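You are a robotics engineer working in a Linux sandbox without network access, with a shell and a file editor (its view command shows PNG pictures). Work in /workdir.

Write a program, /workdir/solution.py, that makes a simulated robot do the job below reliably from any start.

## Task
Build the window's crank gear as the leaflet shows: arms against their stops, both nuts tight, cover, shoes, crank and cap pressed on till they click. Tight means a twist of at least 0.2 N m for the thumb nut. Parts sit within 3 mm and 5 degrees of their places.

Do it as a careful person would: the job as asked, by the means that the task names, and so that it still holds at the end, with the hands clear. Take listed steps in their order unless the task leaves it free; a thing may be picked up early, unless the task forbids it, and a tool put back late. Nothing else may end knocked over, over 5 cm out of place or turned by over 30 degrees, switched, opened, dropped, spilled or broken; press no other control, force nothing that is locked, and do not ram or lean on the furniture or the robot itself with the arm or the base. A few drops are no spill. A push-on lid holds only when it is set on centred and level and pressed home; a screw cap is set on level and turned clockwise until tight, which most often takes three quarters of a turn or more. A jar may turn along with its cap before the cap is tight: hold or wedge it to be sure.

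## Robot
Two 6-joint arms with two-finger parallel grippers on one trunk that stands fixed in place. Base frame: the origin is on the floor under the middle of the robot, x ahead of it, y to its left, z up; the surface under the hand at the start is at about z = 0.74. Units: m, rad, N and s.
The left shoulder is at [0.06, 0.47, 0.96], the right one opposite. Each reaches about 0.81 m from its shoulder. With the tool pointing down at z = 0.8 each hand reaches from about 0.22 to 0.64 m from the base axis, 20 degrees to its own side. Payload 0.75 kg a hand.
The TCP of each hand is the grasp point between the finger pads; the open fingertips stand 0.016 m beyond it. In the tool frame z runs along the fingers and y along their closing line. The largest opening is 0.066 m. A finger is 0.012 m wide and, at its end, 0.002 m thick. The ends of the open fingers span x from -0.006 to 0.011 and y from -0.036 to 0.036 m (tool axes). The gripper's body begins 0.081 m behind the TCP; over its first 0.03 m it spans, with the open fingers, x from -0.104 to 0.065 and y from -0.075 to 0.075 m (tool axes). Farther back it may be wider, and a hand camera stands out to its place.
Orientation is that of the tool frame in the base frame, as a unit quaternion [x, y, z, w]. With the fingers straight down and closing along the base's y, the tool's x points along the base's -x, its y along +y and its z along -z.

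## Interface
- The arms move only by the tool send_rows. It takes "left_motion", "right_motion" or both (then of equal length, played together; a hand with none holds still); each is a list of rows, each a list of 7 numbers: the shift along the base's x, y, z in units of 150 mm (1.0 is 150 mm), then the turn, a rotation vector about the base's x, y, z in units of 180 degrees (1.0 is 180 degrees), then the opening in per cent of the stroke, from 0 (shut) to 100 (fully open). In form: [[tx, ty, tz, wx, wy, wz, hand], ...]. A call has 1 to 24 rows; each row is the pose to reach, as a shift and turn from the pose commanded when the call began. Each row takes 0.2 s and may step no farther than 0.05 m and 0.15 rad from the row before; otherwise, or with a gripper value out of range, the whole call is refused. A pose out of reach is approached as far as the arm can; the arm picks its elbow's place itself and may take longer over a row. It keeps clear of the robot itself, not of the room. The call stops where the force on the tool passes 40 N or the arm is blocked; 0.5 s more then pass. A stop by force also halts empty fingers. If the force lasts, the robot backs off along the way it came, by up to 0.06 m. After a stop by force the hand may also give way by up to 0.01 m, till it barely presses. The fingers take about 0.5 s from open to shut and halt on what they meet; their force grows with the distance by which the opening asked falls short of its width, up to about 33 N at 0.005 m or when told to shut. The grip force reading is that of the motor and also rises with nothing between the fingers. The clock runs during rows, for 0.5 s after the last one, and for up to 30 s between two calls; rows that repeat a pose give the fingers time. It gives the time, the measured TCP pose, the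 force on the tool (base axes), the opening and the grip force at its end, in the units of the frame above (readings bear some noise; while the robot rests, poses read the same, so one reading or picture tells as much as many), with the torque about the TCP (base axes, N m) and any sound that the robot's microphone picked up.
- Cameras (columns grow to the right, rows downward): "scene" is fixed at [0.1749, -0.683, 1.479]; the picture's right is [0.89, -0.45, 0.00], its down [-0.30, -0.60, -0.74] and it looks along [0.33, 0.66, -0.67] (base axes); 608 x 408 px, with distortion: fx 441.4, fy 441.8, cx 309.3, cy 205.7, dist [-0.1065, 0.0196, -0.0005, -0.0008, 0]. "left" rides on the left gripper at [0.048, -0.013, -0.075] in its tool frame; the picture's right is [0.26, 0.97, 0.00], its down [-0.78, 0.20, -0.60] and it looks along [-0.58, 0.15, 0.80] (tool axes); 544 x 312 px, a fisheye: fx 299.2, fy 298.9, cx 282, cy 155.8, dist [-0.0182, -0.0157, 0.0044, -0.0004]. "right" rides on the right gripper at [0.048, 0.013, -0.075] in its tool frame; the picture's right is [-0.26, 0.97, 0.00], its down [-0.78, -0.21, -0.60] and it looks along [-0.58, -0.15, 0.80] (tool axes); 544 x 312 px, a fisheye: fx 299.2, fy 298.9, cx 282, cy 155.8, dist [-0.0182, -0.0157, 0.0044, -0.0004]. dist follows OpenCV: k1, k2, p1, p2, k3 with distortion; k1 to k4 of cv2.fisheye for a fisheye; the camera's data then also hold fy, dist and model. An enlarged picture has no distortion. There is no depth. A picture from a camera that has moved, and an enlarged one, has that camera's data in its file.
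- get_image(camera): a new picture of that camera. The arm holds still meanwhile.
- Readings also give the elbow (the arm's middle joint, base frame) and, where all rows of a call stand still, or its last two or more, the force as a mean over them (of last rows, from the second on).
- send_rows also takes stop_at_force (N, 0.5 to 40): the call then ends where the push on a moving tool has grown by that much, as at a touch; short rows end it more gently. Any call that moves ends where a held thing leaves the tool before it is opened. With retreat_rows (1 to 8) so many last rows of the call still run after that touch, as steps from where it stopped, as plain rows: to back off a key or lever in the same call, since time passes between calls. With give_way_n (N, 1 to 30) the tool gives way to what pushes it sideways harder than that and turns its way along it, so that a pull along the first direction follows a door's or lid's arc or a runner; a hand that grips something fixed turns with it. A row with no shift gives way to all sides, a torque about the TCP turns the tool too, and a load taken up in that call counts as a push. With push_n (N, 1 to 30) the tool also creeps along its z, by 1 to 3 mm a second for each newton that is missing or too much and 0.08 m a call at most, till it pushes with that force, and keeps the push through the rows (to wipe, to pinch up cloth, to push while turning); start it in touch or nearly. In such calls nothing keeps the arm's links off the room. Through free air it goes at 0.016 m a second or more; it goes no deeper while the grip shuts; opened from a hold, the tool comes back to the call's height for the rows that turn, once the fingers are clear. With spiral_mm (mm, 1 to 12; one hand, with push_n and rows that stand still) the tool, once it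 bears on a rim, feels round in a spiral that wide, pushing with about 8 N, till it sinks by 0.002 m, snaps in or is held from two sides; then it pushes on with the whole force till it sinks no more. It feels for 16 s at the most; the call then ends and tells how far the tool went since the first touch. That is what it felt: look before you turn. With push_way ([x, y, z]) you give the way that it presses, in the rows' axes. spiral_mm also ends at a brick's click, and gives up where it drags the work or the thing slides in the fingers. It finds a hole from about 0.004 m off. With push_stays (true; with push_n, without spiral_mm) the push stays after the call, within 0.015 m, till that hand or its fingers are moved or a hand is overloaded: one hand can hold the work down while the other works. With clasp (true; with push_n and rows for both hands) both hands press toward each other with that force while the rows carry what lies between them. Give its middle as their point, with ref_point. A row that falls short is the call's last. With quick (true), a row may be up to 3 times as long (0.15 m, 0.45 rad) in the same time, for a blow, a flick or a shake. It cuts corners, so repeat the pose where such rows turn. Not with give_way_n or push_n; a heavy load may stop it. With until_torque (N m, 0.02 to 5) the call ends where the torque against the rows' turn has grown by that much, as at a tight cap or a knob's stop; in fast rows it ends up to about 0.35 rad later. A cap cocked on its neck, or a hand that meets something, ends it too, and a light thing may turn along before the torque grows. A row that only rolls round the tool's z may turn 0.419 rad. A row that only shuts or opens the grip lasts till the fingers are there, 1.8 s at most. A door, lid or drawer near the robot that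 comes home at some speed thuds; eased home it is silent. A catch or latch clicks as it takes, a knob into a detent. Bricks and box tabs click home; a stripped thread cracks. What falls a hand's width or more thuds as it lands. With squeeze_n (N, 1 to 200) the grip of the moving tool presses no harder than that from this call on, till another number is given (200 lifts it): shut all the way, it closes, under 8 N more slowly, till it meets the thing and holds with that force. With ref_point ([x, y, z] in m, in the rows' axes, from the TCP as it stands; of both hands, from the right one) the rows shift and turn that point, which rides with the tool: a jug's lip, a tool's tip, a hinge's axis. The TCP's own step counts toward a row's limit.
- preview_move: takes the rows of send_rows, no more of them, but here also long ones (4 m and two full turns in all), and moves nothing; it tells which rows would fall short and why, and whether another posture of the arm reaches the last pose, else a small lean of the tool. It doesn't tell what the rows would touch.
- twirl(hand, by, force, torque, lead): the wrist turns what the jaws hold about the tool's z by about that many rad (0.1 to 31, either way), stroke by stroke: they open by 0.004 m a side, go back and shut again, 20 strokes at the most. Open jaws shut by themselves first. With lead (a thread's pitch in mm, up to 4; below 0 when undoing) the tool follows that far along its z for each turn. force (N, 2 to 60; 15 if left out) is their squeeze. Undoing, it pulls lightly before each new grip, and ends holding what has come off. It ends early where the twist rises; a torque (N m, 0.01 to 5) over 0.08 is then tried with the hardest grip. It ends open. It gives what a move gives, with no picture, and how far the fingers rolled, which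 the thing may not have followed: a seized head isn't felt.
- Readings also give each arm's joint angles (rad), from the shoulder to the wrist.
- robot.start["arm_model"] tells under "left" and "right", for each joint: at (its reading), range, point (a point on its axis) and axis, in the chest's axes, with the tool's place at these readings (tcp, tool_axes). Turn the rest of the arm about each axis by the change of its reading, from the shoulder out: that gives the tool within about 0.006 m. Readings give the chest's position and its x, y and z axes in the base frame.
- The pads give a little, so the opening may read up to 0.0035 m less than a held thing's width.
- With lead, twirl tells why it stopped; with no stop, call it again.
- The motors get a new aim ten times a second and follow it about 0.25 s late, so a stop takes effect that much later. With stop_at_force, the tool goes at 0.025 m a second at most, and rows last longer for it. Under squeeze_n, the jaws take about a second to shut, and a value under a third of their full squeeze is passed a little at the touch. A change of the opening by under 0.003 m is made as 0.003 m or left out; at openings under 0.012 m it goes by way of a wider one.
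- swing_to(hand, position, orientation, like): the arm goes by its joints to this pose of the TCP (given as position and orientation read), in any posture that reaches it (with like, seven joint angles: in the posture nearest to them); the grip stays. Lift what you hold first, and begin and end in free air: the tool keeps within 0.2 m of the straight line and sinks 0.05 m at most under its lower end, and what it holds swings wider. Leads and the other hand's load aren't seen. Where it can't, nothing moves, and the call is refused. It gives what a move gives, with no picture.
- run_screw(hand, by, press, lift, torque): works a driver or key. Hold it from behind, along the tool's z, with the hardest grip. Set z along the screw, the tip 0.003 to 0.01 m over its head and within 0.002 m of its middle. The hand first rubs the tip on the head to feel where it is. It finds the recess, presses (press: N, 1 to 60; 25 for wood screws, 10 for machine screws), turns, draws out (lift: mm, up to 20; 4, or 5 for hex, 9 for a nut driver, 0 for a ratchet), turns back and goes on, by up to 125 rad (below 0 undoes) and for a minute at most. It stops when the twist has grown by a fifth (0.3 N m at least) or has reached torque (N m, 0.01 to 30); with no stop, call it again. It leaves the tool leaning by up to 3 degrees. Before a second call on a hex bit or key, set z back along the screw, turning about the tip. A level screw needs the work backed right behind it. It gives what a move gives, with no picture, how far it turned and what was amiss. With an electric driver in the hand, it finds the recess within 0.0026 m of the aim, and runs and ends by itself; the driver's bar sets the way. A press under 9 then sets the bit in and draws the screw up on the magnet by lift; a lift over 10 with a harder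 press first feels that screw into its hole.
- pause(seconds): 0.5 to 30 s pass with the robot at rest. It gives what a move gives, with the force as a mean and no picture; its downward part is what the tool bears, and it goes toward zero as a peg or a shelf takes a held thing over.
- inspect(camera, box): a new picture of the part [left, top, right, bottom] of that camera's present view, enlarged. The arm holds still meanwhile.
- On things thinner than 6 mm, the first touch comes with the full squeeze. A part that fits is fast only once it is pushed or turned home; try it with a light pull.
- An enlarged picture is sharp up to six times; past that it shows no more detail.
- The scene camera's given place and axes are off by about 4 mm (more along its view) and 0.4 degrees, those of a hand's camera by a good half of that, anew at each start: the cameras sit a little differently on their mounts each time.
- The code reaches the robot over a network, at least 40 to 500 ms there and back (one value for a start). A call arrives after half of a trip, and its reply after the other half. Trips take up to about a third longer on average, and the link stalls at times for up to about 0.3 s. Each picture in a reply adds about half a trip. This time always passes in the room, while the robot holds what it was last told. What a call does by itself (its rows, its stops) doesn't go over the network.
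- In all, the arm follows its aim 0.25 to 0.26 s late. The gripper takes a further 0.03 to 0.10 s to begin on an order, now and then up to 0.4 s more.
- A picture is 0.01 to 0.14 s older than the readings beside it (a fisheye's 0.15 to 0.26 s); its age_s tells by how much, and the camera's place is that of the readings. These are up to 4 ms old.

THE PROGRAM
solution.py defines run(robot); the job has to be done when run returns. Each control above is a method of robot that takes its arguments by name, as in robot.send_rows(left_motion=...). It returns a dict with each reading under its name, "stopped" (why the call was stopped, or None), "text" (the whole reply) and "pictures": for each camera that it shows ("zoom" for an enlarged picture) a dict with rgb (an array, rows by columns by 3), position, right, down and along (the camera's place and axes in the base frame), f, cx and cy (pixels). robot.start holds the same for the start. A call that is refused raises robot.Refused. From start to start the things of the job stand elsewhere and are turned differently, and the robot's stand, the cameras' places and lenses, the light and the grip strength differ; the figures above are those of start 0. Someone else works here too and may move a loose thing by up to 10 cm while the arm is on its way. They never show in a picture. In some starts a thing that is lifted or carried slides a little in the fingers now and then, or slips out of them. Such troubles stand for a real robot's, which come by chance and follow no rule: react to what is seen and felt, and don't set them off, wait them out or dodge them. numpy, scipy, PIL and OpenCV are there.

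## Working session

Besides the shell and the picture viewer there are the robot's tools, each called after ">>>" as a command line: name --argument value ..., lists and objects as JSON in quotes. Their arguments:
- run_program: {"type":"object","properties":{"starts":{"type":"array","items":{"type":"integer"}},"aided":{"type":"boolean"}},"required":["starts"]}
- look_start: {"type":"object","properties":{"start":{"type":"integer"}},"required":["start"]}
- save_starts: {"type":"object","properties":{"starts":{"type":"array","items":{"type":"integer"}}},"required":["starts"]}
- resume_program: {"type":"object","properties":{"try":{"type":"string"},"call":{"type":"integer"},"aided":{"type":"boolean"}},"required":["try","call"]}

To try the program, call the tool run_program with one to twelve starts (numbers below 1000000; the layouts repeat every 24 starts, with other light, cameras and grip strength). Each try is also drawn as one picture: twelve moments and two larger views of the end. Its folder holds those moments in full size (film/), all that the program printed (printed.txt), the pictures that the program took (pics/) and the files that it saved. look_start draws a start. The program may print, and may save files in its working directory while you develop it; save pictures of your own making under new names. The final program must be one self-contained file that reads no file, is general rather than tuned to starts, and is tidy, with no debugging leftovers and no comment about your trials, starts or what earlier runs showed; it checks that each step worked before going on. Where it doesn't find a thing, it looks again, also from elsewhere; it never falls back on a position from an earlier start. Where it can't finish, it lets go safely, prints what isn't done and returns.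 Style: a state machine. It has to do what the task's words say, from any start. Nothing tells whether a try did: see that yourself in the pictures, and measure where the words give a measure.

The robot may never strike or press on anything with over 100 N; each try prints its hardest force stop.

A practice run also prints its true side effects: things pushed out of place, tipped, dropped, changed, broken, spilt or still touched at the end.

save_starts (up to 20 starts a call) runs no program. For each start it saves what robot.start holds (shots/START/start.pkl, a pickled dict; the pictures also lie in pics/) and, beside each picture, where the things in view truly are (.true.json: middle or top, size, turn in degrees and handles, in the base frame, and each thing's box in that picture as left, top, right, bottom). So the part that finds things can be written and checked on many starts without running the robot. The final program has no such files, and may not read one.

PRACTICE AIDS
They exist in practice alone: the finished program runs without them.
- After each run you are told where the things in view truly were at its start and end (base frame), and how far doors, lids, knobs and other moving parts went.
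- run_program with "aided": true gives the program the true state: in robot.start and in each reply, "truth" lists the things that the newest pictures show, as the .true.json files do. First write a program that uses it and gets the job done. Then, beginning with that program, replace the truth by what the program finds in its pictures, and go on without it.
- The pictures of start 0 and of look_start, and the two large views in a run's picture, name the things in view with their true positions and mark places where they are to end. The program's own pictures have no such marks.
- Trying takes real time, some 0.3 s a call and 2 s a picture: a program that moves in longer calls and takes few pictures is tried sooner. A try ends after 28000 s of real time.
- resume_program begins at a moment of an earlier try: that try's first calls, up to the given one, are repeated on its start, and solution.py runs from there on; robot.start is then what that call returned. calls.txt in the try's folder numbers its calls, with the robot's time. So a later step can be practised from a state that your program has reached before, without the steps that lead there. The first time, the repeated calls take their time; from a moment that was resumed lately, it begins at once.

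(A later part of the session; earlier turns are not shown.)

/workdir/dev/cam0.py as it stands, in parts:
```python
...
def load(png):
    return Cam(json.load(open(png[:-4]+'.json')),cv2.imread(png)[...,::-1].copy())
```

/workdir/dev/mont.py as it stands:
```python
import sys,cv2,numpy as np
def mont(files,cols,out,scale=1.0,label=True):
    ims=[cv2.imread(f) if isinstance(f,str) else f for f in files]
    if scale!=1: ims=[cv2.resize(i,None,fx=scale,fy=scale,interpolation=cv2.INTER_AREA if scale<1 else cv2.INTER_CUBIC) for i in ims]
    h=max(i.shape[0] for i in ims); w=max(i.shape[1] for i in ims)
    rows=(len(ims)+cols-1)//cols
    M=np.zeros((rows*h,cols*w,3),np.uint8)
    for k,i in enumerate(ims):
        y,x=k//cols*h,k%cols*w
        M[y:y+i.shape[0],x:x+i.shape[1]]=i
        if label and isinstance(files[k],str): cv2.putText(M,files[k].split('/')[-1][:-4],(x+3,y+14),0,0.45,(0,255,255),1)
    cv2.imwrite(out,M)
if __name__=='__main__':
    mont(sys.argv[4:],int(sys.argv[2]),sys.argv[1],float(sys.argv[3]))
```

```bash
cd /workdir && cat src/g_survey.py src/h_plan.py
```

```text
# ---------------------------------------------------------------- finding things on the table

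BENCH = np.array([[0.2, -0.48], [0.8, 0.5]])


class Part:
    """A thing of the kit and where it was last seen; seat is set once it has been fitted."""

    def __init__(self, kind, pose, merit=0.0):
        self.kind, self.pose, self.merit, self.seat = kind, pose, merit, None

    @property
    def body(self):
        return self.kind.shape, self.pose

    @property
    def middle(self):
        return carry(self.pose, self.kind.shape.middle)

    def overlaps(self, other):
        small, large = sorted((self, other), key=lambda part: part.kind.shape.radius)
        points = carry(inverse(large.pose) @ small.pose, thinned(small.kind.shape.cloud, 300))
        return (large.kind.shape.distance(points) < 1.5 * MM).mean() > 0.12


def level_doubt(shift, height, tilt, turn):
    return spreads(shift, shift, height, tilt, tilt, turn)


def colour_of(views, part):
    """The part's middle colour in the views that show it."""
    points = carry(part.pose, thinned(part.kind.shape.cloud, 400))
    found = []
    for view in views:
        pixels = view.project(points)
        found.append(sample(view.tones, pixels[None])[0][view.shows(pixels) & ~view.hidden(points, ())])
    found = np.vstack(found)
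    return np.median(found, 0) if len(found) else np.zeros(3)


def colour_misfit(colour, wanted):
    """How unlike two colours are, in units of what light and shade can do."""
    ratio = np.log((colour + 12) / (wanted + 12))
    return np.hypot(norm(ratio - ratio.mean()) / 0.22, ratio.mean() / 0.45)


class Plan:
    """The table top as seen from straight above, put together from views that share one eye."""

    CELL = 1 * MM

    def __init__(self, views, region):
        self.views, self.low, self.eye = views, region[0], views[0].pose[:3, 3]
        x, y = (np.arange(a, b, self.CELL) for a, b in region.T)
        ground = np.stack([*np.meshgrid(x, y), np.full((len(y), len(x)), TABLE)], -1)
        image, inside = np.zeros(ground.shape, np.float32), np.zeros(ground.shape[:2])
        for view in views:
            pixels = view.project(ground)
            depth = np.minimum(pixels, view.size - 1 - pixels).min(-1)
            better = depth > inside
            image[better], inside[better] = sample(view.tones, pixels)[better], depth[better]
        shown = cv2.erode((inside > 0).astype(np.float32), np.ones((7, 7)))[..., None]
        self.grain = {1: grain_of(image, 1.0) * shown, 2: cv2.pyrDown(grain_of(image, 1.6) * shown)}

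    def flat(self, X):
        """Where points show on the table top."""
        return self.eye[:2] + (X - self.eye)[:, :2] * (self.eye[2] - TABLE) / (self.eye[2] - X[:, 2:])

    def erase(self, part):
        """Takes out the edges that this part accounts for."""
        spots = (self.flat(carry(part.pose, part.kind.shape.cloud)) - self.low) / self.CELL
        for step, grain in self.grain.items():
            mask = np.zeros(grain.shape[:2], np.uint8)
            mask[tuple(np.clip((spots[:, ::-1] / step).round().astype(int), 0, np.array(mask.shape) - 1).T)] = 1
            grain[cv2.dilate(mask, np.ones((7 - 2 * step,) * 2)) > 0] = 0

    def stencil(self, shape, pose, cell):
        """The shape's edges as they would show in the plan, and the pixel of its origin."""
        eye = carry(inverse(pose), self.eye)
        P, T = shape.edges(eye)
        keep = thinned(np.arange(len(P)), 700)
        keep = keep[~shape.hides(P[keep], eye)]
        a, b = self.flat(carry(pose, P[keep])), self.flat(carry(pose, P[keep] + 1e-4 * T[keep]))
        spots = np.round((a - pose[:2, 3]) / cell).astype(int)
        corner = np.minimum(spots.min(0), 0)
        stencil = np.zeros((*(np.maximum(spots.max(0), 0) - corner + 1)[::-1], 2), np.float32)
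        stencil[tuple((spots - corner).T[::-1])] = -doubled(unit(b - a))
        return stencil / norm(stencil).sum(), -corner

    def candidates(self, kind, most):
        """The places where the edges of this kind lie best on the plan's."""
        shape, found = kind.shape, []
        step = 2 if shape.radius > 0.042 else 1
        grain, cell = self.grain[step], step * self.CELL
        yaws = np.arange(0, kind.period, min(0.26, 0.008 / shape.radius)) if kind.period else [0]
        size = np.array(grain.shape[1::-1])
        cuts = [np.linspace(0, n, 1 + int(np.ceil(n / min(170, 5 / shape.high[2])))).astype(int) for n in size]
        padded = np.pad(grain, ((200, 200), (200, 200), (0, 0)))
        for (x0, x1), (y0, y1) in itertools.product(*(list(zip(c, c[1:])) for c in cuts)):
            centre = np.r_[self.low + cell * np.array([x0 + x1, y0 + y1]) / 2, TABLE]
            for rest, yaw in itertools.product(kind.rests, yaws):
                turned = frame(axes=rot_z(yaw)) @ rest
                stencil, (u, v) = self.stencil(shape, frame(centre) @ turned, cell)
                h, w = stencil.shape[:2]
                window = padded[200 + y0 - v:199 + y1 - v + h, 200 + x0 - u:199 + x1 - u + w]
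                score = cv2.matchTemplate(window, stencil, cv2.TM_CCORR)
                for i in peaks(score, 9)[:2 if kind.period else 8]:
                    place = self.low + cell * np.array([x0 + i % (x1 - x0), y0 + i // (x1 - x0)])
                    found.append(Part(kind, frame([*place, TABLE]) @ turned, score.flat[i]))
        return distinct(found, most)


def distinct(parts, most):
    """The best of these parts, leaving out those that lie as a better one does."""
    kept = []
    for part in sorted(parts, key=lambda p: -p.merit):
        if not any(norm(part.middle - k.middle) < 0.008 and (part.pose[:3, :3] * k.pose[:3, :3]).sum() > 2.7 for k in kept):
            kept.append(part)
            if len(kept) == most:
                break
    return kept


def recognise(plan, kind, possible=lambda part: True):
    """The likeliest parts of a kind in the plan, best first."""
    found = []
    for part in itertools.islice(filter(possible, plan.candidates(kind, 80)), 12 if kind.period else 25):
        views = [v for v in plan.views if v.shows(v.project(part.middle), -0.5 * kind.shape.radius * v.scale_at(part.middle))]
        if views:
            misfit = colour_misfit(colour_of(views, part), kind.colour)
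            if misfit < 4:
                doubt = level_doubt(0.004, 0.0003, 0.003, 0.1 if kind.period else 1e-4)
                fit = refine(views, kind.shape, part.pose, doubt, widths=(6, 4, 2.5, 1.6, 1.1, 1))
                found.append(Part(kind, fit.pose, 0.3 * part.merit + 0.7 * fit.score - 0.03 * misfit ** 2))
    return distinct(found, 6)


# ---------------------------------------------------------------- choosing grasps

TOE = np.array([3, 0, 15]) * MM         # where the line through the pads' contacts leaves the fingertips
LEANS = np.radians([-25, -10, 0, 10, 17, 24, 30, 35, 40, 45, 50])
NEVER = 1e3


class Grasp:
    """The tool's pose on a part, the part's width between the fingers, and a price for using it."""

    def __init__(self, kind, pose, width, play, price, firm=True):
        self.kind, self.pose, self.width, self.price, self.firm = kind, pose, width, price, firm
        self.opening, self.release = min(STROKE, width + 2 * play), min(STROKE, width + 2 * min(play, 0.004))
        self.points = np.vstack([hand_points(width), hand_points(self.opening)[:FINGER_POINTS]])

    def fits(self):
        return self.kind.shape.distance(carry(self.pose, hand_points(self.opening))).min() > -0.2 * MM


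def grasps_at(kind, x, y, floor, width, ways=None, play=6, price=0.0):
    """Grasps (mm) that close level through an upright line, along each way, the fingertips just above a floor."""
    found = []
    for heading in [0] if ways is None else [np.radians(way + side) for way in ways for side in (90, -90)]:
        for lean in LEANS:
            axes = attitude(heading, lean)
            below = (TOE @ axes.T)[2] - (hand_points(0)[:FINGER_POINTS] @ axes.T)[:, 2].min()
            pose = frame(np.array([x, y, floor]) * MM + below * UP - axes @ TOE, axes)
            found.append(Grasp(kind, pose, width * MM, play * MM, price + ((lean - 0.15) / 0.6) ** 2 + (lean < 0)))
    return found


def knob_grasps():
    """Grasps along the crank on its knob, by which it can be tipped upright."""
    found = []
    for heading, lean in itertools.product((np.pi / 2, -np.pi / 2), np.radians(np.arange(-60, 61, 7.5))):
        axes = attitude(heading, lean)
        pose = frame(np.array([60.3, 0, 23.6]) * MM - axes @ (TOE - 4 * MM * UP), axes)
        found.append(Grasp(CRANK, pose, 17 * MM, 5 * MM, 2, firm=False))
    return found


@functools.cache
def grasps_of(kind):
    found = {
        BEARING: lambda: grasps_at(kind, 0, 0, 5, 16),
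        BUSHING: lambda: grasps_at(kind, 0, 0, 5, 15.1),
        LEVER: lambda: grasps_at(kind, 36, 0, 4.2, 7.6, [90], 4) + grasps_at(kind, 55, 0, 4.2, 7.6, [90], 4, 1)
        + grasps_at(kind, 75, 0, 4.2, 7.6, [90], 4, 2),
        RING: lambda: grasps_at(kind, 0, 0, 0.8, 25.9),
        SPINDLE: lambda: grasps_at(kind, 0, 0, 36, 9.9, np.arange(0, 22, 7.5)),
        PLATE: lambda: grasps_at(kind, 21, -18.7, 6, 6.4, [90]) + grasps_at(kind, 21, -18.7, 6, 37, [0], 4, 1),
        NUT: lambda: grasps_at(kind, 0, 0, 4, 24.9),
        COLLAR: lambda: grasps_at(kind, 0, 0, 5, 24),
        SHOE: lambda: grasps_at(kind, 0, 0, 3, 18),
        COVER: lambda: sum((grasps_at(kind, x, -11.4, 9, 59, [90], price=abs(x) / 20) for x in (-20, 0, 20)), []),
        CRANK: lambda: grasps_at(kind, 0, 0, 2.5, 24, [60, 75, 90, 105, 120]) + knob_grasps(),
        CAP: lambda: grasps_at(kind, 0, 0, 1.5, 22.2),
    }[kind]()
    return [grasp for grasp in found if grasp.fits]


def turns_of(kind):
    """The turns after which a part looks the same."""
    return np.array([frame(axes=rot_z(a)) for a in np.arange(0, WHOLE - 1e-3, kind.period or WHOLE / 48)])


class Terrain:
    """How high things stand on the table, grown sideways by several margins."""

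    MARGINS = ((1.5, NEVER), (3, 4), (6, 1), (10, 0.3))
    STAND = Shape(Prism(box(-278, -233, 7, 53), 0, 30))

    def __init__(self, jig, parts):
        self.jig = jig.pose
        points = np.vstack([carry(p.pose, p.kind.shape.cloud) for p in (jig, *parts)] + [carry(jig.pose, self.STAND.cloud)])
        points = points[np.argsort(points[:, 2])]
        heights = np.zeros(((BENCH[1] - BENCH[0]) / MM).astype(int) + 1, np.float32)
        heights[self.cells(points)] = points[:, 2] + 0.5 * MM
        self.heights = [cv2.dilate(heights, cv2.getStructuringElement(cv2.MORPH_ELLIPSE, (int(2 * margin) | 1,) * 2))
                        for margin, _ in self.MARGINS]

    @staticmethod
    def cells(points):
        spots = ((np.clip(points[..., :2], *BENCH) - BENCH[0]) / MM).astype(int)
        return spots[..., 0], spots[..., 1]

    def crowding(self, points):
        """A price for how near the points come to things, to the stations on either side and to the leaflet behind."""
        cells, price = self.cells(points), np.where(points[..., 2].min(-1) < TABLE - 0.5 * MM, NEVER, 0.0)
        for heights, (_, toll) in zip(self.heights, self.MARGINS):
            price = np.maximum(price, toll * (points[..., 2] < heights[cells]).any(-1))
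        x, y, z = np.moveaxis(carry(inverse(self.jig), points), -1, 0)
        walls = np.maximum(np.minimum(3 * (np.abs(x) - 0.31), np.where(y > -0.125, 0.12, 0.065)) * (y < 0.115), 2.5 * (y - 0.115))
        return price + np.maximum(walls - z, 0).max(-1) / 0.015


def strain(q):
    """A price for postures in which the arm moves unevenly or nears a joint's end."""
    price = (np.maximum(1.05 - q[..., 2], 0) / 0.27) ** 2 + (q[..., 3] / 1.3) ** 2 + (q[..., 5] / 2.3) ** 4
    return np.where(usable(q), price + (np.maximum(q[..., 2] - 2.2, 0) / 0.3) ** 2, NEVER)


def holds(arms, kind, pose, terrain, headroom=0.04, grasps=None):
    """For each arm and grasp, the price of holding a part at this pose, and the best turn of the part for it."""
    grasps = grasps or grasps_of(kind)
    posed = pose @ turns_of(kind)
    tools = posed[:, None] @ np.array([g.pose for g in grasps])
    above = tools + headroom * np.outer([0, 0, 1, 0], [0, 0, 0, 1])
    prices = np.array([np.maximum(strain(arm.joints(tools)), 0.6 * strain(arm.joints(above))) for arm in arms])
    prices[:, tools[..., 2, 2] > -0.5] = NEVER
    for g, grasp in enumerate(grasps):
        open_to = np.flatnonzero(prices[:, :, g].min(0) < NEVER / 2)
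        if len(open_to):
            T = tools[open_to, g]
            prices[:, open_to, g] += terrain.crowding(grasp.points @ np.swapaxes(T[:, :3, :3], 1, 2) + T[:, None, :3, 3])
    return prices.min(1), posed[prices.argmin(1)]


class Seat:
    """A part's place in the jig (mm, degrees). It begins to engage at mouth and is let go at drop above it."""

    def __init__(self, kind, place, z, mouth, drop=0, yaw=0):
        self.kind, self.pose = kind, frame(np.array([*place, z]) * MM, rot_z(np.radians(yaw)))
        self.mouth, self.drop, self.part = mouth * MM, drop * MM, None


def mirrored(place):
    return -place[0], place[1]


def leaflet():
    """The seats of each step of the leaflet."""
    pivots, posts, pins = ((p, mirrored(p)) for p in (PIVOT, POST, (PIVOT[0] + 110, PIVOT[1] - 1.5)))
    return [[Seat(BEARING, BORE, 12, 10, 5.5), *(Seat(BUSHING, p, 22, 23.5, 1) for p in pivots)],
            [Seat(LEVER, pivots[0], 23.5, 16, yaw=0.3), Seat(LEVER, pivots[1], 23.5, 16, yaw=179.7)],
            [*(Seat(RING, p, 31.5, 8, 1) for p in pivots), Seat(SPINDLE, BORE, 12, 12, yaw=71.5)],
            [Seat(PLATE, (0, 0), 41.2, 43)],
            [*(Seat(NUT, p, 45.2, 13) for p in posts), Seat(COLLAR, BORE, 41, 43)],
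            [*(Seat(SHOE, p, 27.5, 9) for p in pins), Seat(COVER, (0, 0), 45.2, 39)],
            [Seat(CRANK, BORE, 72, 12, yaw=29)],
            [Seat(CAP, BORE, 86, 7)]]


class Move:
    """One carry: which arm takes the part by which grasp, and the part's pose before and after."""

    def __init__(self, arm, grasp, start, goal, price):
        self.arm, self.grasp, self.start, self.goal, self.price = arm, grasp, start, goal, price


def best_move(arms, kind, start, goal, firm=False):
    """The cheapest carry between two results of holds."""
    grasps = grasps_of(kind)
    prices = start[0] + goal[0] + [g.price + NEVER * (firm and not g.firm) for g in grasps]
    best = np.unravel_index(prices.argmin(), prices.shape)
    return Move(arms[best[0]], grasps[best[1]], start[1][best], goal[1][best], prices[best])


def free_spots(part, terrain, most=60):
    """Poses on the mat in front of the jig where the part could be set down for a while."""
    kind, spots = part.kind, []
    rests = {0, int(np.argmax([rest[2, :3] @ part.pose[2, :3] for rest in kind.rests]))}
    yaws = np.arange(0, kind.period, np.pi / 8) if kind.period else [0]
    body = thinned(kind.shape.cloud, 200)
    for x, y, yaw, rest in itertools.product(np.arange(-0.21, 0.22, 0.021), np.arange(-0.23, -0.07, 0.02), yaws, rests):
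        turned = frame(axes=rot_z(yaw)) @ kind.rests[rest]
        pose = terrain.jig @ frame([x, y, 0] - carry(turned, kind.shape.middle) * [1, 1, 0]) @ turned
        points = carry(pose, body)
        across, along, _ = carry(inverse(terrain.jig), points).T
        if along.min() > -0.255 and np.abs(across).max() < 0.27 and not terrain.heights[-1][terrain.cells(points)].any():
            spots.append(pose)
    return [spots[i] for i in np.random.default_rng(0).permutation(len(spots))[:most]]


def route(arms, part, seat, terrain, detour=5):
    """The carries that take a part to its seat: one, or more with stops on the mat."""
    kind = part.kind
    start = holds(arms, kind, part.pose, terrain)
    goal = holds(arms, kind, raised(terrain.jig @ seat.pose, seat.drop), terrain, seat.mouth + 0.025)
    best = [best_move(arms, kind, start, goal, True)]
    detour *= 4 if kind is SPINDLE else 1

    def price(moves):
        return sum(move.price for move in moves) + detour * len(moves)

    if best[0].price > 1.5 * detour:
        stops = [holds(arms, kind, pose, terrain) for pose in free_spots(part, terrain)]
        firsts = [best_move(arms, kind, start, stop) for stop in stops]
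        lasts = [best_move(arms, kind, stop, goal, True) for stop in stops]
        best = min([best, *map(list, zip(firsts, lasts))], key=price)
        if price(best) > 5 * detour:
            near, far = (np.argsort([m.price for m in moves])[:15] for moves in (firsts, lasts))
            best = min([best, *([firsts[i], best_move(arms, kind, stops[i], stops[j]), lasts[j]] for i in near for j in far)],
                       key=price)
    return best, price(best)
```

```bash
cd /workdir && cat src/i_cell.py; for f in lib rec mk mock t_survey t_route; do echo "--- $f"; cat dev/$f.py; done; ls runs; cat /tmp/run.py | head -60
```

```text
# ---------------------------------------------------------------- the work cell

class Cell:
    """The two arms, the jig and the parts as last seen."""

    def __init__(self, robot):
        self.robot, self.jig, self.parts = robot, None, []
        self.arms = [Arm(robot, side) for side in ("left", "right")]
        self.busy, self.trained = None, set()
        self.phantoms = []

    def wake(self):
        for arm in self.arms:
            arm.wake()
            arm.park()

    def rest(self):
        if self.busy:
            self.busy.park()
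        self.busy = None

    def engage(self, arm):
        """Makes room for this arm, and lets it learn its errors at its first turn."""
        if self.busy is not arm:
            self.rest()
            self.busy = arm
        if arm not in self.trained:
            self.train(arm)

    def bodies(self, *without):
        return [part.body for part in self.parts if part not in without]

    def terrain(self, *without):
        return Terrain(self.jig, [part for part in self.parts if part not in without])

    def overview(self):
        """Enlarged pictures of the whole bench from the scene camera."""
        whole = View(self.robot.start["pictures"]["scene"])
        x, y = (np.linspace(a + 0.02, b - 0.02, 40) for a, b in BENCH.T)
        pixels = whole.project(np.stack([*np.meshgrid(x, y), np.full((40, 40), TABLE)], -1).reshape(-1, 3))
        pixels = pixels[whole.shows(pixels)]
        size = whole.size / np.clip(1 / (0.55 * MM * whole.scale_at(np.r_[BENCH.mean(0), TABLE])), 2, 6)
        views = []
        for tile in np.unique(((pixels - pixels.min(0)) / (0.9 * size)).astype(int), axis=0):
            low = np.clip(pixels.min(0) + (0.9 * tile - 0.05) * size, 0, whole.size - size)
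            reply = self.robot.inspect(camera="scene", box=[int(c) for c in (*low, *(low + size))])
            views.append(View(reply["pictures"]["zoom"]))
        return Plan(views, BENCH)

    def find_jig(self, plan):
        found = recognise(plan, JIG)
        if not found or found[0].merit < 0.5:
            raise Setback("the jig is not to be seen")
        pose = found[0].pose
        self.jig = Part(JIG, frame([*pose[:2, 3], TABLE], rot_z(yaw_of(pose))))

    def missing(self, kind):
        return kind.count - sum(part.kind is kind for part in self.parts)

    def find_parts(self, plan):
        """Adds the parts that are missing from the list and show in the plan, large ones and clear ones first."""
        for kinds, least in ((KINDS[:5], 0.55), (KINDS[5:], 0.55), (KINDS, 0.47)):
            for part in (self.jig, *self.parts):
                plan.erase(part)
            found = [part for kind in kinds if self.missing(kind) for part in recognise(plan, kind, self.may_lie)]
            for part in sorted(found, key=lambda p: -p.merit):
                if part.merit > least and self.missing(part.kind) and self.may_lie(part):
                    self.parts.append(part)

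    def may_lie(self, part):
        """Whether a loose part could be there: at this station, and not where something else is."""
        x, y, _ = carry(inverse(self.jig.pose), part.middle)
        others = [self.jig, *self.parts, *(p for p in self.phantoms if p.kind is part.kind)]
        return abs(x) < 0.42 and y < 0.22 and not any(map(part.overlaps, others))

    def viewpoint(self, arm, place, distance, lean=0.2, swing=0.0, roll=0.0):
        """Joint readings at which the hand's camera has a place well in view from this far."""
        heading = np.arctan2(*(place - arm.shoulder[:3, 3])[1::-1]) + swing
        for more in np.arange(0, 0.8, 0.05):
            axes = attitude(heading, lean + more) @ rot_z(roll)
            eye = frame(axes=axes) @ arm.eye()
            q = arm.joints(frame(place - distance * unit(eye[:3, 2] + 0.15 * eye[:3, 1]) - eye[:3, 3], axes))
            if usable(q) and q[2] > 0.7:
                return q
        return None

    def train(self, arm):
        """Shows the arm its own fingers, and the jig from several sides."""
        found = 0
        for aside, distance, lean, swing, roll, opening in [(0.02, 0.29, 0.1, 0, 0, 0.066), (0.04, 0.25, 0.3, 0.35, 0, 0.045),
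                                                            (0, 0.26, 0.3, -0.4, 0.6, 0.03), (0.03, 0.25, 0.1, 0.1, -0.9, 0.066)]:
            q = self.viewpoint(arm, self.jig.pose[:3, 3] + [0, aside * arm.outward, 0.03], distance, lean, swing, roll)
            if q is not None and arm.travel(q, opening):
                view = arm.picture()
                view.blockers = []
                arm.sight(view, finger_edges(arm.width))
                view.blockers = [(finger_shape(arm.width), inverse(arm.eye()))]
                found += arm.sight(view, *self.jig.body, self.bodies()) is not None
        if found < 2:
            raise Setback(f"the {arm.side} hand's camera does not find the jig")
        self.trained.add(arm)
--- lib
import glob,json,pickle,os,sys,time
ROOT='/workdir'
def source(skip=()): return ''.join(open(f).read() for f in sorted(glob.glob(ROOT+'/src/*.py')) if os.path.basename(f)[0] not in skip)
for _f in sorted(glob.glob(ROOT+'/src/*.py')): exec(compile(open(_f).read(),_f,'exec'))
from mont import mont
def loadview(png):
    d=json.load(open(png[:-4]+'.json')); d['rgb']=cv2.imread(png)[...,::-1]; return View(d)
def draw(view,items,scale=2,crop=None,gamma=0.8):
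    im=cv2.resize((255*(view.rgb[...,::-1]/255.)**gamma).astype(np.uint8),None,fx=scale,fy=scale,interpolation=cv2.INTER_CUBIC)
    cols=[(0,0,255),(0,255,0),(255,0,255),(0,255,255),(255,255,0)]
    for k,(s,T) in enumerate(items):
        P,_=view.outline(s,T,[b for b in items if b[1] is not T],3000)
        for u in view.project(carry(T,P)): cv2.circle(im,tuple(int(round(x)) for x in ((u+.5)*scale-.5)*4),2,cols[k%5],-1,shift=2)
    if crop is not None:
        c=(view.project(crop[0])*scale).astype(int); w,h=crop[1:]; im=cv2.getRectSubPix(im,(w,h),(float(c[0]),float(c[1])))
    return im
np.set_printoptions(precision=2,suppress=True,linewidth=170)
def loadlog(run):
    d=run if run.startswith('/') else glob.glob(f'{ROOT}/runs/{run}')[0]; L=pickle.load(open(d+'/log.pkl','rb'))
    F=sorted((f for f in glob.glob(d+'/pics/*.png') if not os.path.basename(f).startswith('000')),key=lambda f:int(os.path.basename(f).split('_')[0]))
    for e,f in zip([e for e in L if e[0] in('inspect','get_image')],F): e[2]['file']=f
    return d,L
def logview(d,e):
    p=dict(list(e[2]['pictures'].values())[0]); p['rgb']=cv2.imread(e[2]['file'])[...,::-1]; return View(p)
--- rec


import pickle
LOG = []
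def strip(r):
    r = dict(r)
    if r.get('pictures'): r['pictures'] = {k: {a: b for a, b in p.items() if a != 'rgb'} for k, p in r['pictures'].items()}
    return r
class Rec:
    def __init__(s, robot): s.robot = robot; s.start = robot.start; s.Refused = robot.Refused; s.n = 0; LOG.append(('start', {}, strip(robot.start), 0))
    def __getattr__(s, n):
        f = getattr(s.robot, n)
        def g(**kw):
            r = f(**kw); s.n += 1; LOG.append((n, kw, strip(r), s.n)); return r
        return g
def note(tag, **kw): LOG.append(('note', kw, tag, None))
def save(): pickle.dump(LOG, open('log.pkl', 'wb'))
--- mk
import sys,glob
src=''.join(open(f).read() for f in sorted(glob.glob('/workdir/src/*.py')))
for f in sys.argv[1:]: src+=open(f).read()
open('/workdir/solution.py','w').write(src); compile(src,'solution.py','exec'); print(len(src.splitlines()),'lines')
--- mock
import pickle,numpy as np,kin0
from scipy.spatial.transform import Rotation as Rot
class Refused(Exception): pass
class Mock:
    Refused=Refused
    def __init__(s,k):
        s.start=pickle.load(open(f'/workdir/shots/{k}/start.pkl','rb')); s.P={h:kin0.fk(h,kin0.qread(h,s.start)) for h in('left','right')}; s.w={h:.066 for h in s.P}; s.t=0; s.M={}
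        for h,(p,R) in s.P.items():
            c=s.start['pictures'][h]; s.M[h]=(R.T@(c['position']-p),R.T@np.array([c['right'],c['down'],c['along']]).T)
    def reply(s):
        r=dict(stopped=None,text='',clock=s.t,pictures={})
        for h,(p,R) in s.P.items():
            q=kin0.ik(h,p,R); assert q is not None,'reach'; q=q+[0,.024,.009,0,.004,0]; p,R=kin0.fk(h,q)
            r.update({h+'_position':list(p),h+'_orientation':list(Rot.from_matrix(R).as_quat()),h+'_joint angles':list(np.insert(q*kin0.SG[h],2,0)),h+'_gripper_width':s.w[h],h+'_contact_force':[0,0,0],h+'_wrist_torque':[0,0,0],h+'_finger_force':0})
        return r
    def swing_to(s,hand,position,orientation,like): s.P[hand]=(np.array(position),Rot.from_quat(orientation).as_matrix()); s.t+=3; return s.reply()
    def send_rows(s,**kw):
        for h in s.P:
            if h+'_motion' not in kw: continue
            rows=np.array(kw[h+'_motion']); assert 1<=len(rows)<=24; p,R=s.P[h]; lp,lR=p,R
            for r in rows:
                a,B=p+r[:3]*.15,Rot.from_rotvec(r[3:6]*np.pi).as_matrix()@R
                assert np.linalg.norm(a-lp)<.05 and Rot.from_matrix(B@lR.T).magnitude()<.15 and 0<=r[6]<=100,(a-lp,Rot.from_matrix(B@lR.T).magnitude()); lp,lR=a,B
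                assert kin0.ik(h,a,B) is not None
            s.P[h]=(lp,lR); s.w[h]=r[6]*.00066; s.t+=.2*len(rows)+.5
        return s.reply()
    def get_image(s,camera,key=None):
        c=dict(s.start['pictures'][camera])
        if camera in s.P:
            p,R=kin0.fk(camera,kin0.qread(camera,s.reply())); C=R@s.M[camera][1]; c.update(position=p+R@s.M[camera][0],right=C[:,0],down=C[:,1],along=C[:,2])
        s.t+=.3; return dict(pictures={key or camera:c})
    def inspect(s,camera,box): return s.get_image(camera,'zoom')
--- t_survey
from lib import *
from dims import NAMES
N2={'bushing':BUSHING,'arm':LEVER,'ring':RING,'bearing':BEARING,'spindle':SPINDLE,'plate':PLATE,'collar':COLLAR,'shoe':SHOE,'nut':NUT,'cover':COVER,'crank':CRANK}
def truth(k):
    return [(N2[NAMES[t['name']]],t) for t in json.load(open(f'/workdir/shots/{k}/pics/000_scene.true.json'))['things'] if t['name'] in NAMES]
def tiles(k):
    d,L=loadlog(f'010_start{k}'); return [logview(d,e) for e in L if e[0]=='inspect' and e[1]['camera']=='scene']
class Stub:
    def __init__(s,k): s.start=pickle.load(open(f'/workdir/shots/{k}/start.pkl','rb'))
    def get_image(s,camera):
        p=dict(s.e[2]['pictures'][camera]); p['rgb']=cv2.imread(s.e[2]['file'])[...,::-1]; return dict(pictures={camera:p})
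def cell(k):
    c=Cell(Stub(k)); J,P=pickle.load(open(f'/tmp/sv{k}.pkl','rb')); c.jig=Part(JIG,J); KN={q.name:q for q in KINDS}; c.parts=[Part(KN[n],p,m) for n,p,m in P]; return c
if __name__=='__main__':
  for k in map(int,sys.argv[1:]):
    t0=time.time(); plan=Plan(tiles(k),BENCH); T=truth(k); c=Cell(Stub(k)); c.find_jig(plan); c.find_parts(plan); s=''
    for p in c.parts:
        d=min([norm(p.middle[:2]-t['centre'][:2]) for q,t in T if q is p.kind]+[9]); s+=f' {p.kind.name[-5:]}:{p.merit:.2f}'+('' if d<.02 else f'X{(p.middle-c.jig.pose[:3,3])[:2].round(2)}')
    print(k,len(c.parts),f'{time.time()-t0:.0f}s',s); pickle.dump((c.jig.pose,[(p.kind.name,p.pose,p.merit) for p in c.parts]),open(f'/tmp/sv{k}.pkl','wb'))
--- t_route
from t_survey import *
def order(c,step):
    best=None
    for seat in step:
        if seat.part is None:
            for p in c.parts:
                if p.kind is seat.kind and p.seat is None:
                    m,pr=route(c.arms,p,seat,c.terrain(p))
                    if best is None or pr<best[0]: best=(pr,seat,p,m)
            return best
for k in map(int,sys.argv[1:]):
    c=cell(k); t0=time.time(); s=''
    for step in leaflet():
        for seat in step:
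            b=order(c,[seat])
            if b is None: s+=f' {seat.kind.name[-4:]}:none'; continue
            pr,seat,p,m=b; seat.part=p; p.seat=seat; p.pose=c.jig.pose@seat.pose
            s+=f' {p.kind.name[-4:]}:'+'>'.join(f'{x.arm.side[0]}{x.price:.0f}' for x in m)
    print(k,c.jig.pose[:2,3].round(2),f'{time.time()-t0:.0f}s',s)
002_start0
003_start0
004_start0
005_start0
006_start0
006_start4
006_start7
007_start0
007_start4
007_start7
008_start0
008_start4
008_start7
009_start0
009_start4
009_start7
010_start0
010_start1
010_start10
010_start11
010_start2
010_start3
010_start4
010_start5
010_start6
010_start7
010_start8
010_start9
011_start0
011_start4
012_start0
012_start4
013_start7
014_start4

def run(robot):
    robot=Rec(robot)
    try:
        c=Cell(robot); c.wake(); plan=c.overview()
        J=recognise(plan,JIG,c.light)[0]; c.jig=Part(JIG,frame([*J.pose[:2,3],TABLE],rot_z(yaw_of(J.pose))))
        off=c.jig.pose[:3,3]-[.53908,-.08915,TABLE]; note('jig',pose=c.jig.pose)
        todo=[]
        for kind in KINDS:
            if kind is CAP: todo.append(Part(CAP,frame(np.array([.421,.046,TABLE])+off))); continue
            F=recognise(plan,kind,c.light)[:kind.count]; todo.append(min(F,key=lambda p:p.middle[0]))
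        for a in c.arms:
            c.engage(a)
            for p in todo:
                if (p.middle[1]>0)!=(a.outward>0): continue
                for lean,swing,dist in((.0,.6,.15),(.35,-.3,.14),(.65,.3,.15)):
                    if p.kind is SPINDLE: dist+=.03
                    q=c.viewpoint(a,p.middle,dist,lean,swing)
                    if q is None or q[2]>2.3: continue
                    T=c.terrain()
                    while T.crowding(carry(a.tool(q),hand_points(.066)))>2 or a.lowest(q)<TABLE+.025: q=q-[0,.01,0,0,0,0]
                    a.travel(q,.066); v=View(robot.start['pictures'][a.side]); v.pose=a.tool()@a.eye()
                    u=v.project(p.middle); r=min(150,max(45,1.15*(p.kind.shape.radius+.004)*v.scale_at(p.middle)))
                    u=np.clip(u,r,v.size-r); z=a.picture([int(x) for x in(*(u-r),*(u+r))]) if p.kind.shape.radius<.06 else a.picture()
                    note('close',kind=p.kind.name,pose=p.pose,cam=z.pose,eye=a.eye(),w=a.width)
        c.rest()
    finally: save()
```

View /workdir/start0/pics/000_scene.png

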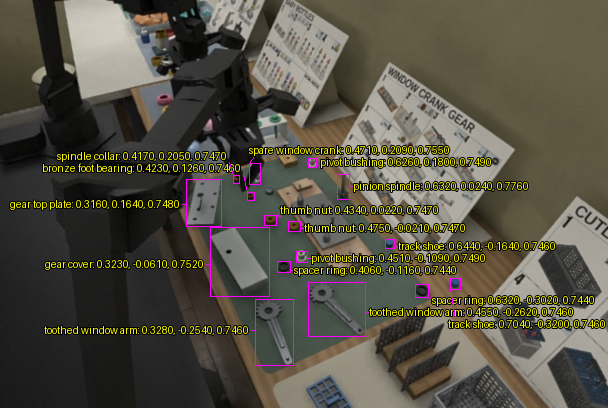

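```bash
cd /workdir && ls runs/004_start0/pics | grep png; ls /tmp/sv*.pkl; python - <<'E'
import json
d=json.load(open('shots/0/pics/000_scene.true.json'))
for t in d['things']: print({k:v for k,v in t.items() if k!='box'})
E
ls runs/014_start4; cat runs/014_start4/calls.txt | head -5
```

```text
000_left.png
000_right.png
000_scene.png
003_zoom.png
004_zoom.png
005_zoom.png
006_zoom.png
008_zoom.png
009_zoom.png
011_right.png
012_zoom.png
013_zoom.png
014_zoom.png
017_right.png
018_zoom.png
019_zoom.png
020_zoom.png
/tmp/sv0.pkl
/tmp/sv1.pkl
/tmp/sv10.pkl
/tmp/sv2.pkl
/tmp/sv3.pkl
/tmp/sv4.pkl
/tmp/sv5.pkl
/tmp/sv6.pkl
/tmp/sv7.pkl
/tmp/sv8.pkl
/tmp/sv9.pkl
{'name': 'pivot bushing', 'centre': [0.626, 0.18, 0.749], 'size': [0.02, 0.02, 0.018], 'yaw': 168.0, 'tilt': 0, 'foot_top_z': [0.74, 0.757]}
{'name': 'toothed window arm', 'centre': [0.328, -0.254, 0.746], 'size': [0.146, 0.053, 0.013], 'yaw': -95.0, 'tilt': 0, 'foot_top_z': [0.74, 0.753]}
{'name': 'spacer ring', 'centre': [0.632, -0.302, 0.744], 'size': [0.025, 0.025, 0.008], 'yaw': -59.0, 'tilt': 0, 'foot_top_z': [0.74, 0.748]}
{'name': 'pivot bushing', 'centre': [0.451, -0.109, 0.749], 'size': [0.02, 0.02, 0.018], 'yaw': 104.0, 'tilt': 0, 'foot_top_z': [0.74, 0.757]}
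{'name': 'toothed window arm', 'centre': [0.455, -0.262, 0.746], 'size': [0.146, 0.053, 0.013], 'yaw': -77.0, 'tilt': 0, 'foot_top_z': [0.74, 0.753]}
{'name': 'spacer ring', 'centre': [0.406, -0.116, 0.744], 'size': [0.025, 0.025, 0.008], 'yaw': -100.0, 'tilt': 0, 'foot_top_z': [0.74, 0.748]}
{'name': 'bronze foot bearing', 'centre': [0.423, 0.126, 0.746], 'size': [0.015, 0.015, 0.012], 'yaw': 40.0, 'tilt': 0, 'foot_top_z': [0.74, 0.752]}
{'name': 'pinion spindle', 'centre': [0.632, 0.024, 0.776], 'size': [0.029, 0.029, 0.072], 'yaw': -155.0, 'tilt': 0, 'foot_top_z': [0.74, 0.812]}
{'name': 'gear top plate', 'centre': [0.316, 0.164, 0.748], 'size': [0.168, 0.064, 0.017], 'yaw': -114.0, 'tilt': 0, 'foot_top_z': [0.74, 0.757]}
{'name': 'spindle collar', 'centre': [0.417, 0.205, 0.747], 'size': [0.022, 0.022, 0.014], 'yaw': -23.0, 'tilt': 0, 'foot_top_z': [0.74, 0.754]}
{'name': 'track shoe', 'centre': [0.644, -0.164, 0.746], 'size': [0.018, 0.018, 0.013], 'yaw': -63.0, 'tilt': 0, 'foot_top_z': [0.74, 0.753]}
{'name': 'thumb nut', 'centre': [0.434, 0.022, 0.747], 'size': [0.024, 0.024, 0.014], 'yaw': 13.0, 'tilt': 0, 'foot_top_z': [0.74, 0.754]}
{'name': 'track shoe', 'centre': [0.704, -0.32, 0.746], 'size': [0.018, 0.018, 0.013], 'yaw': 6.0, 'tilt': 0, 'foot_top_z': [0.74, 0.753]}
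{'name': 'thumb nut', 'centre': [0.475, -0.021, 0.747], 'size': [0.024, 0.024, 0.014], 'yaw': 173.0, 'tilt': 0, 'foot_top_z': [0.74, 0.754]}
{'name': 'gear cover', 'centre': [0.323, -0.061, 0.752], 'size': [0.168, 0.059, 0.024], 'yaw': -86.0, 'tilt': 0, 'foot_top_z': [0.74, 0.764]}
{'name': 'spare window crank', 'centre': [0.471, 0.209, 0.755], 'size': [0.08, 0.024, 0.03], 'yaw': -103.0, 'tilt': 0, 'foot_top_z': [0.74, 0.77]}
calls.txt
film
film.png
log.pkl
pics
printed.txt
solution.py
1 0.8 s swing_to
2 6.3 s send_rows
3 7.1 s send_rows
4 7.9 s swing_to
5 12.4 s send_rows
```

```bash
cd /workdir && python dev/mont.py /tmp/m.png 2 1.2 runs/004_start0/pics/01{2,3,4}_zoom.png runs/004_start0/pics/018_zoom.png runs/004_start0/pics/019_zoom.png runs/004_start0/pics/020_zoom.png
```

```text
(no output)
```

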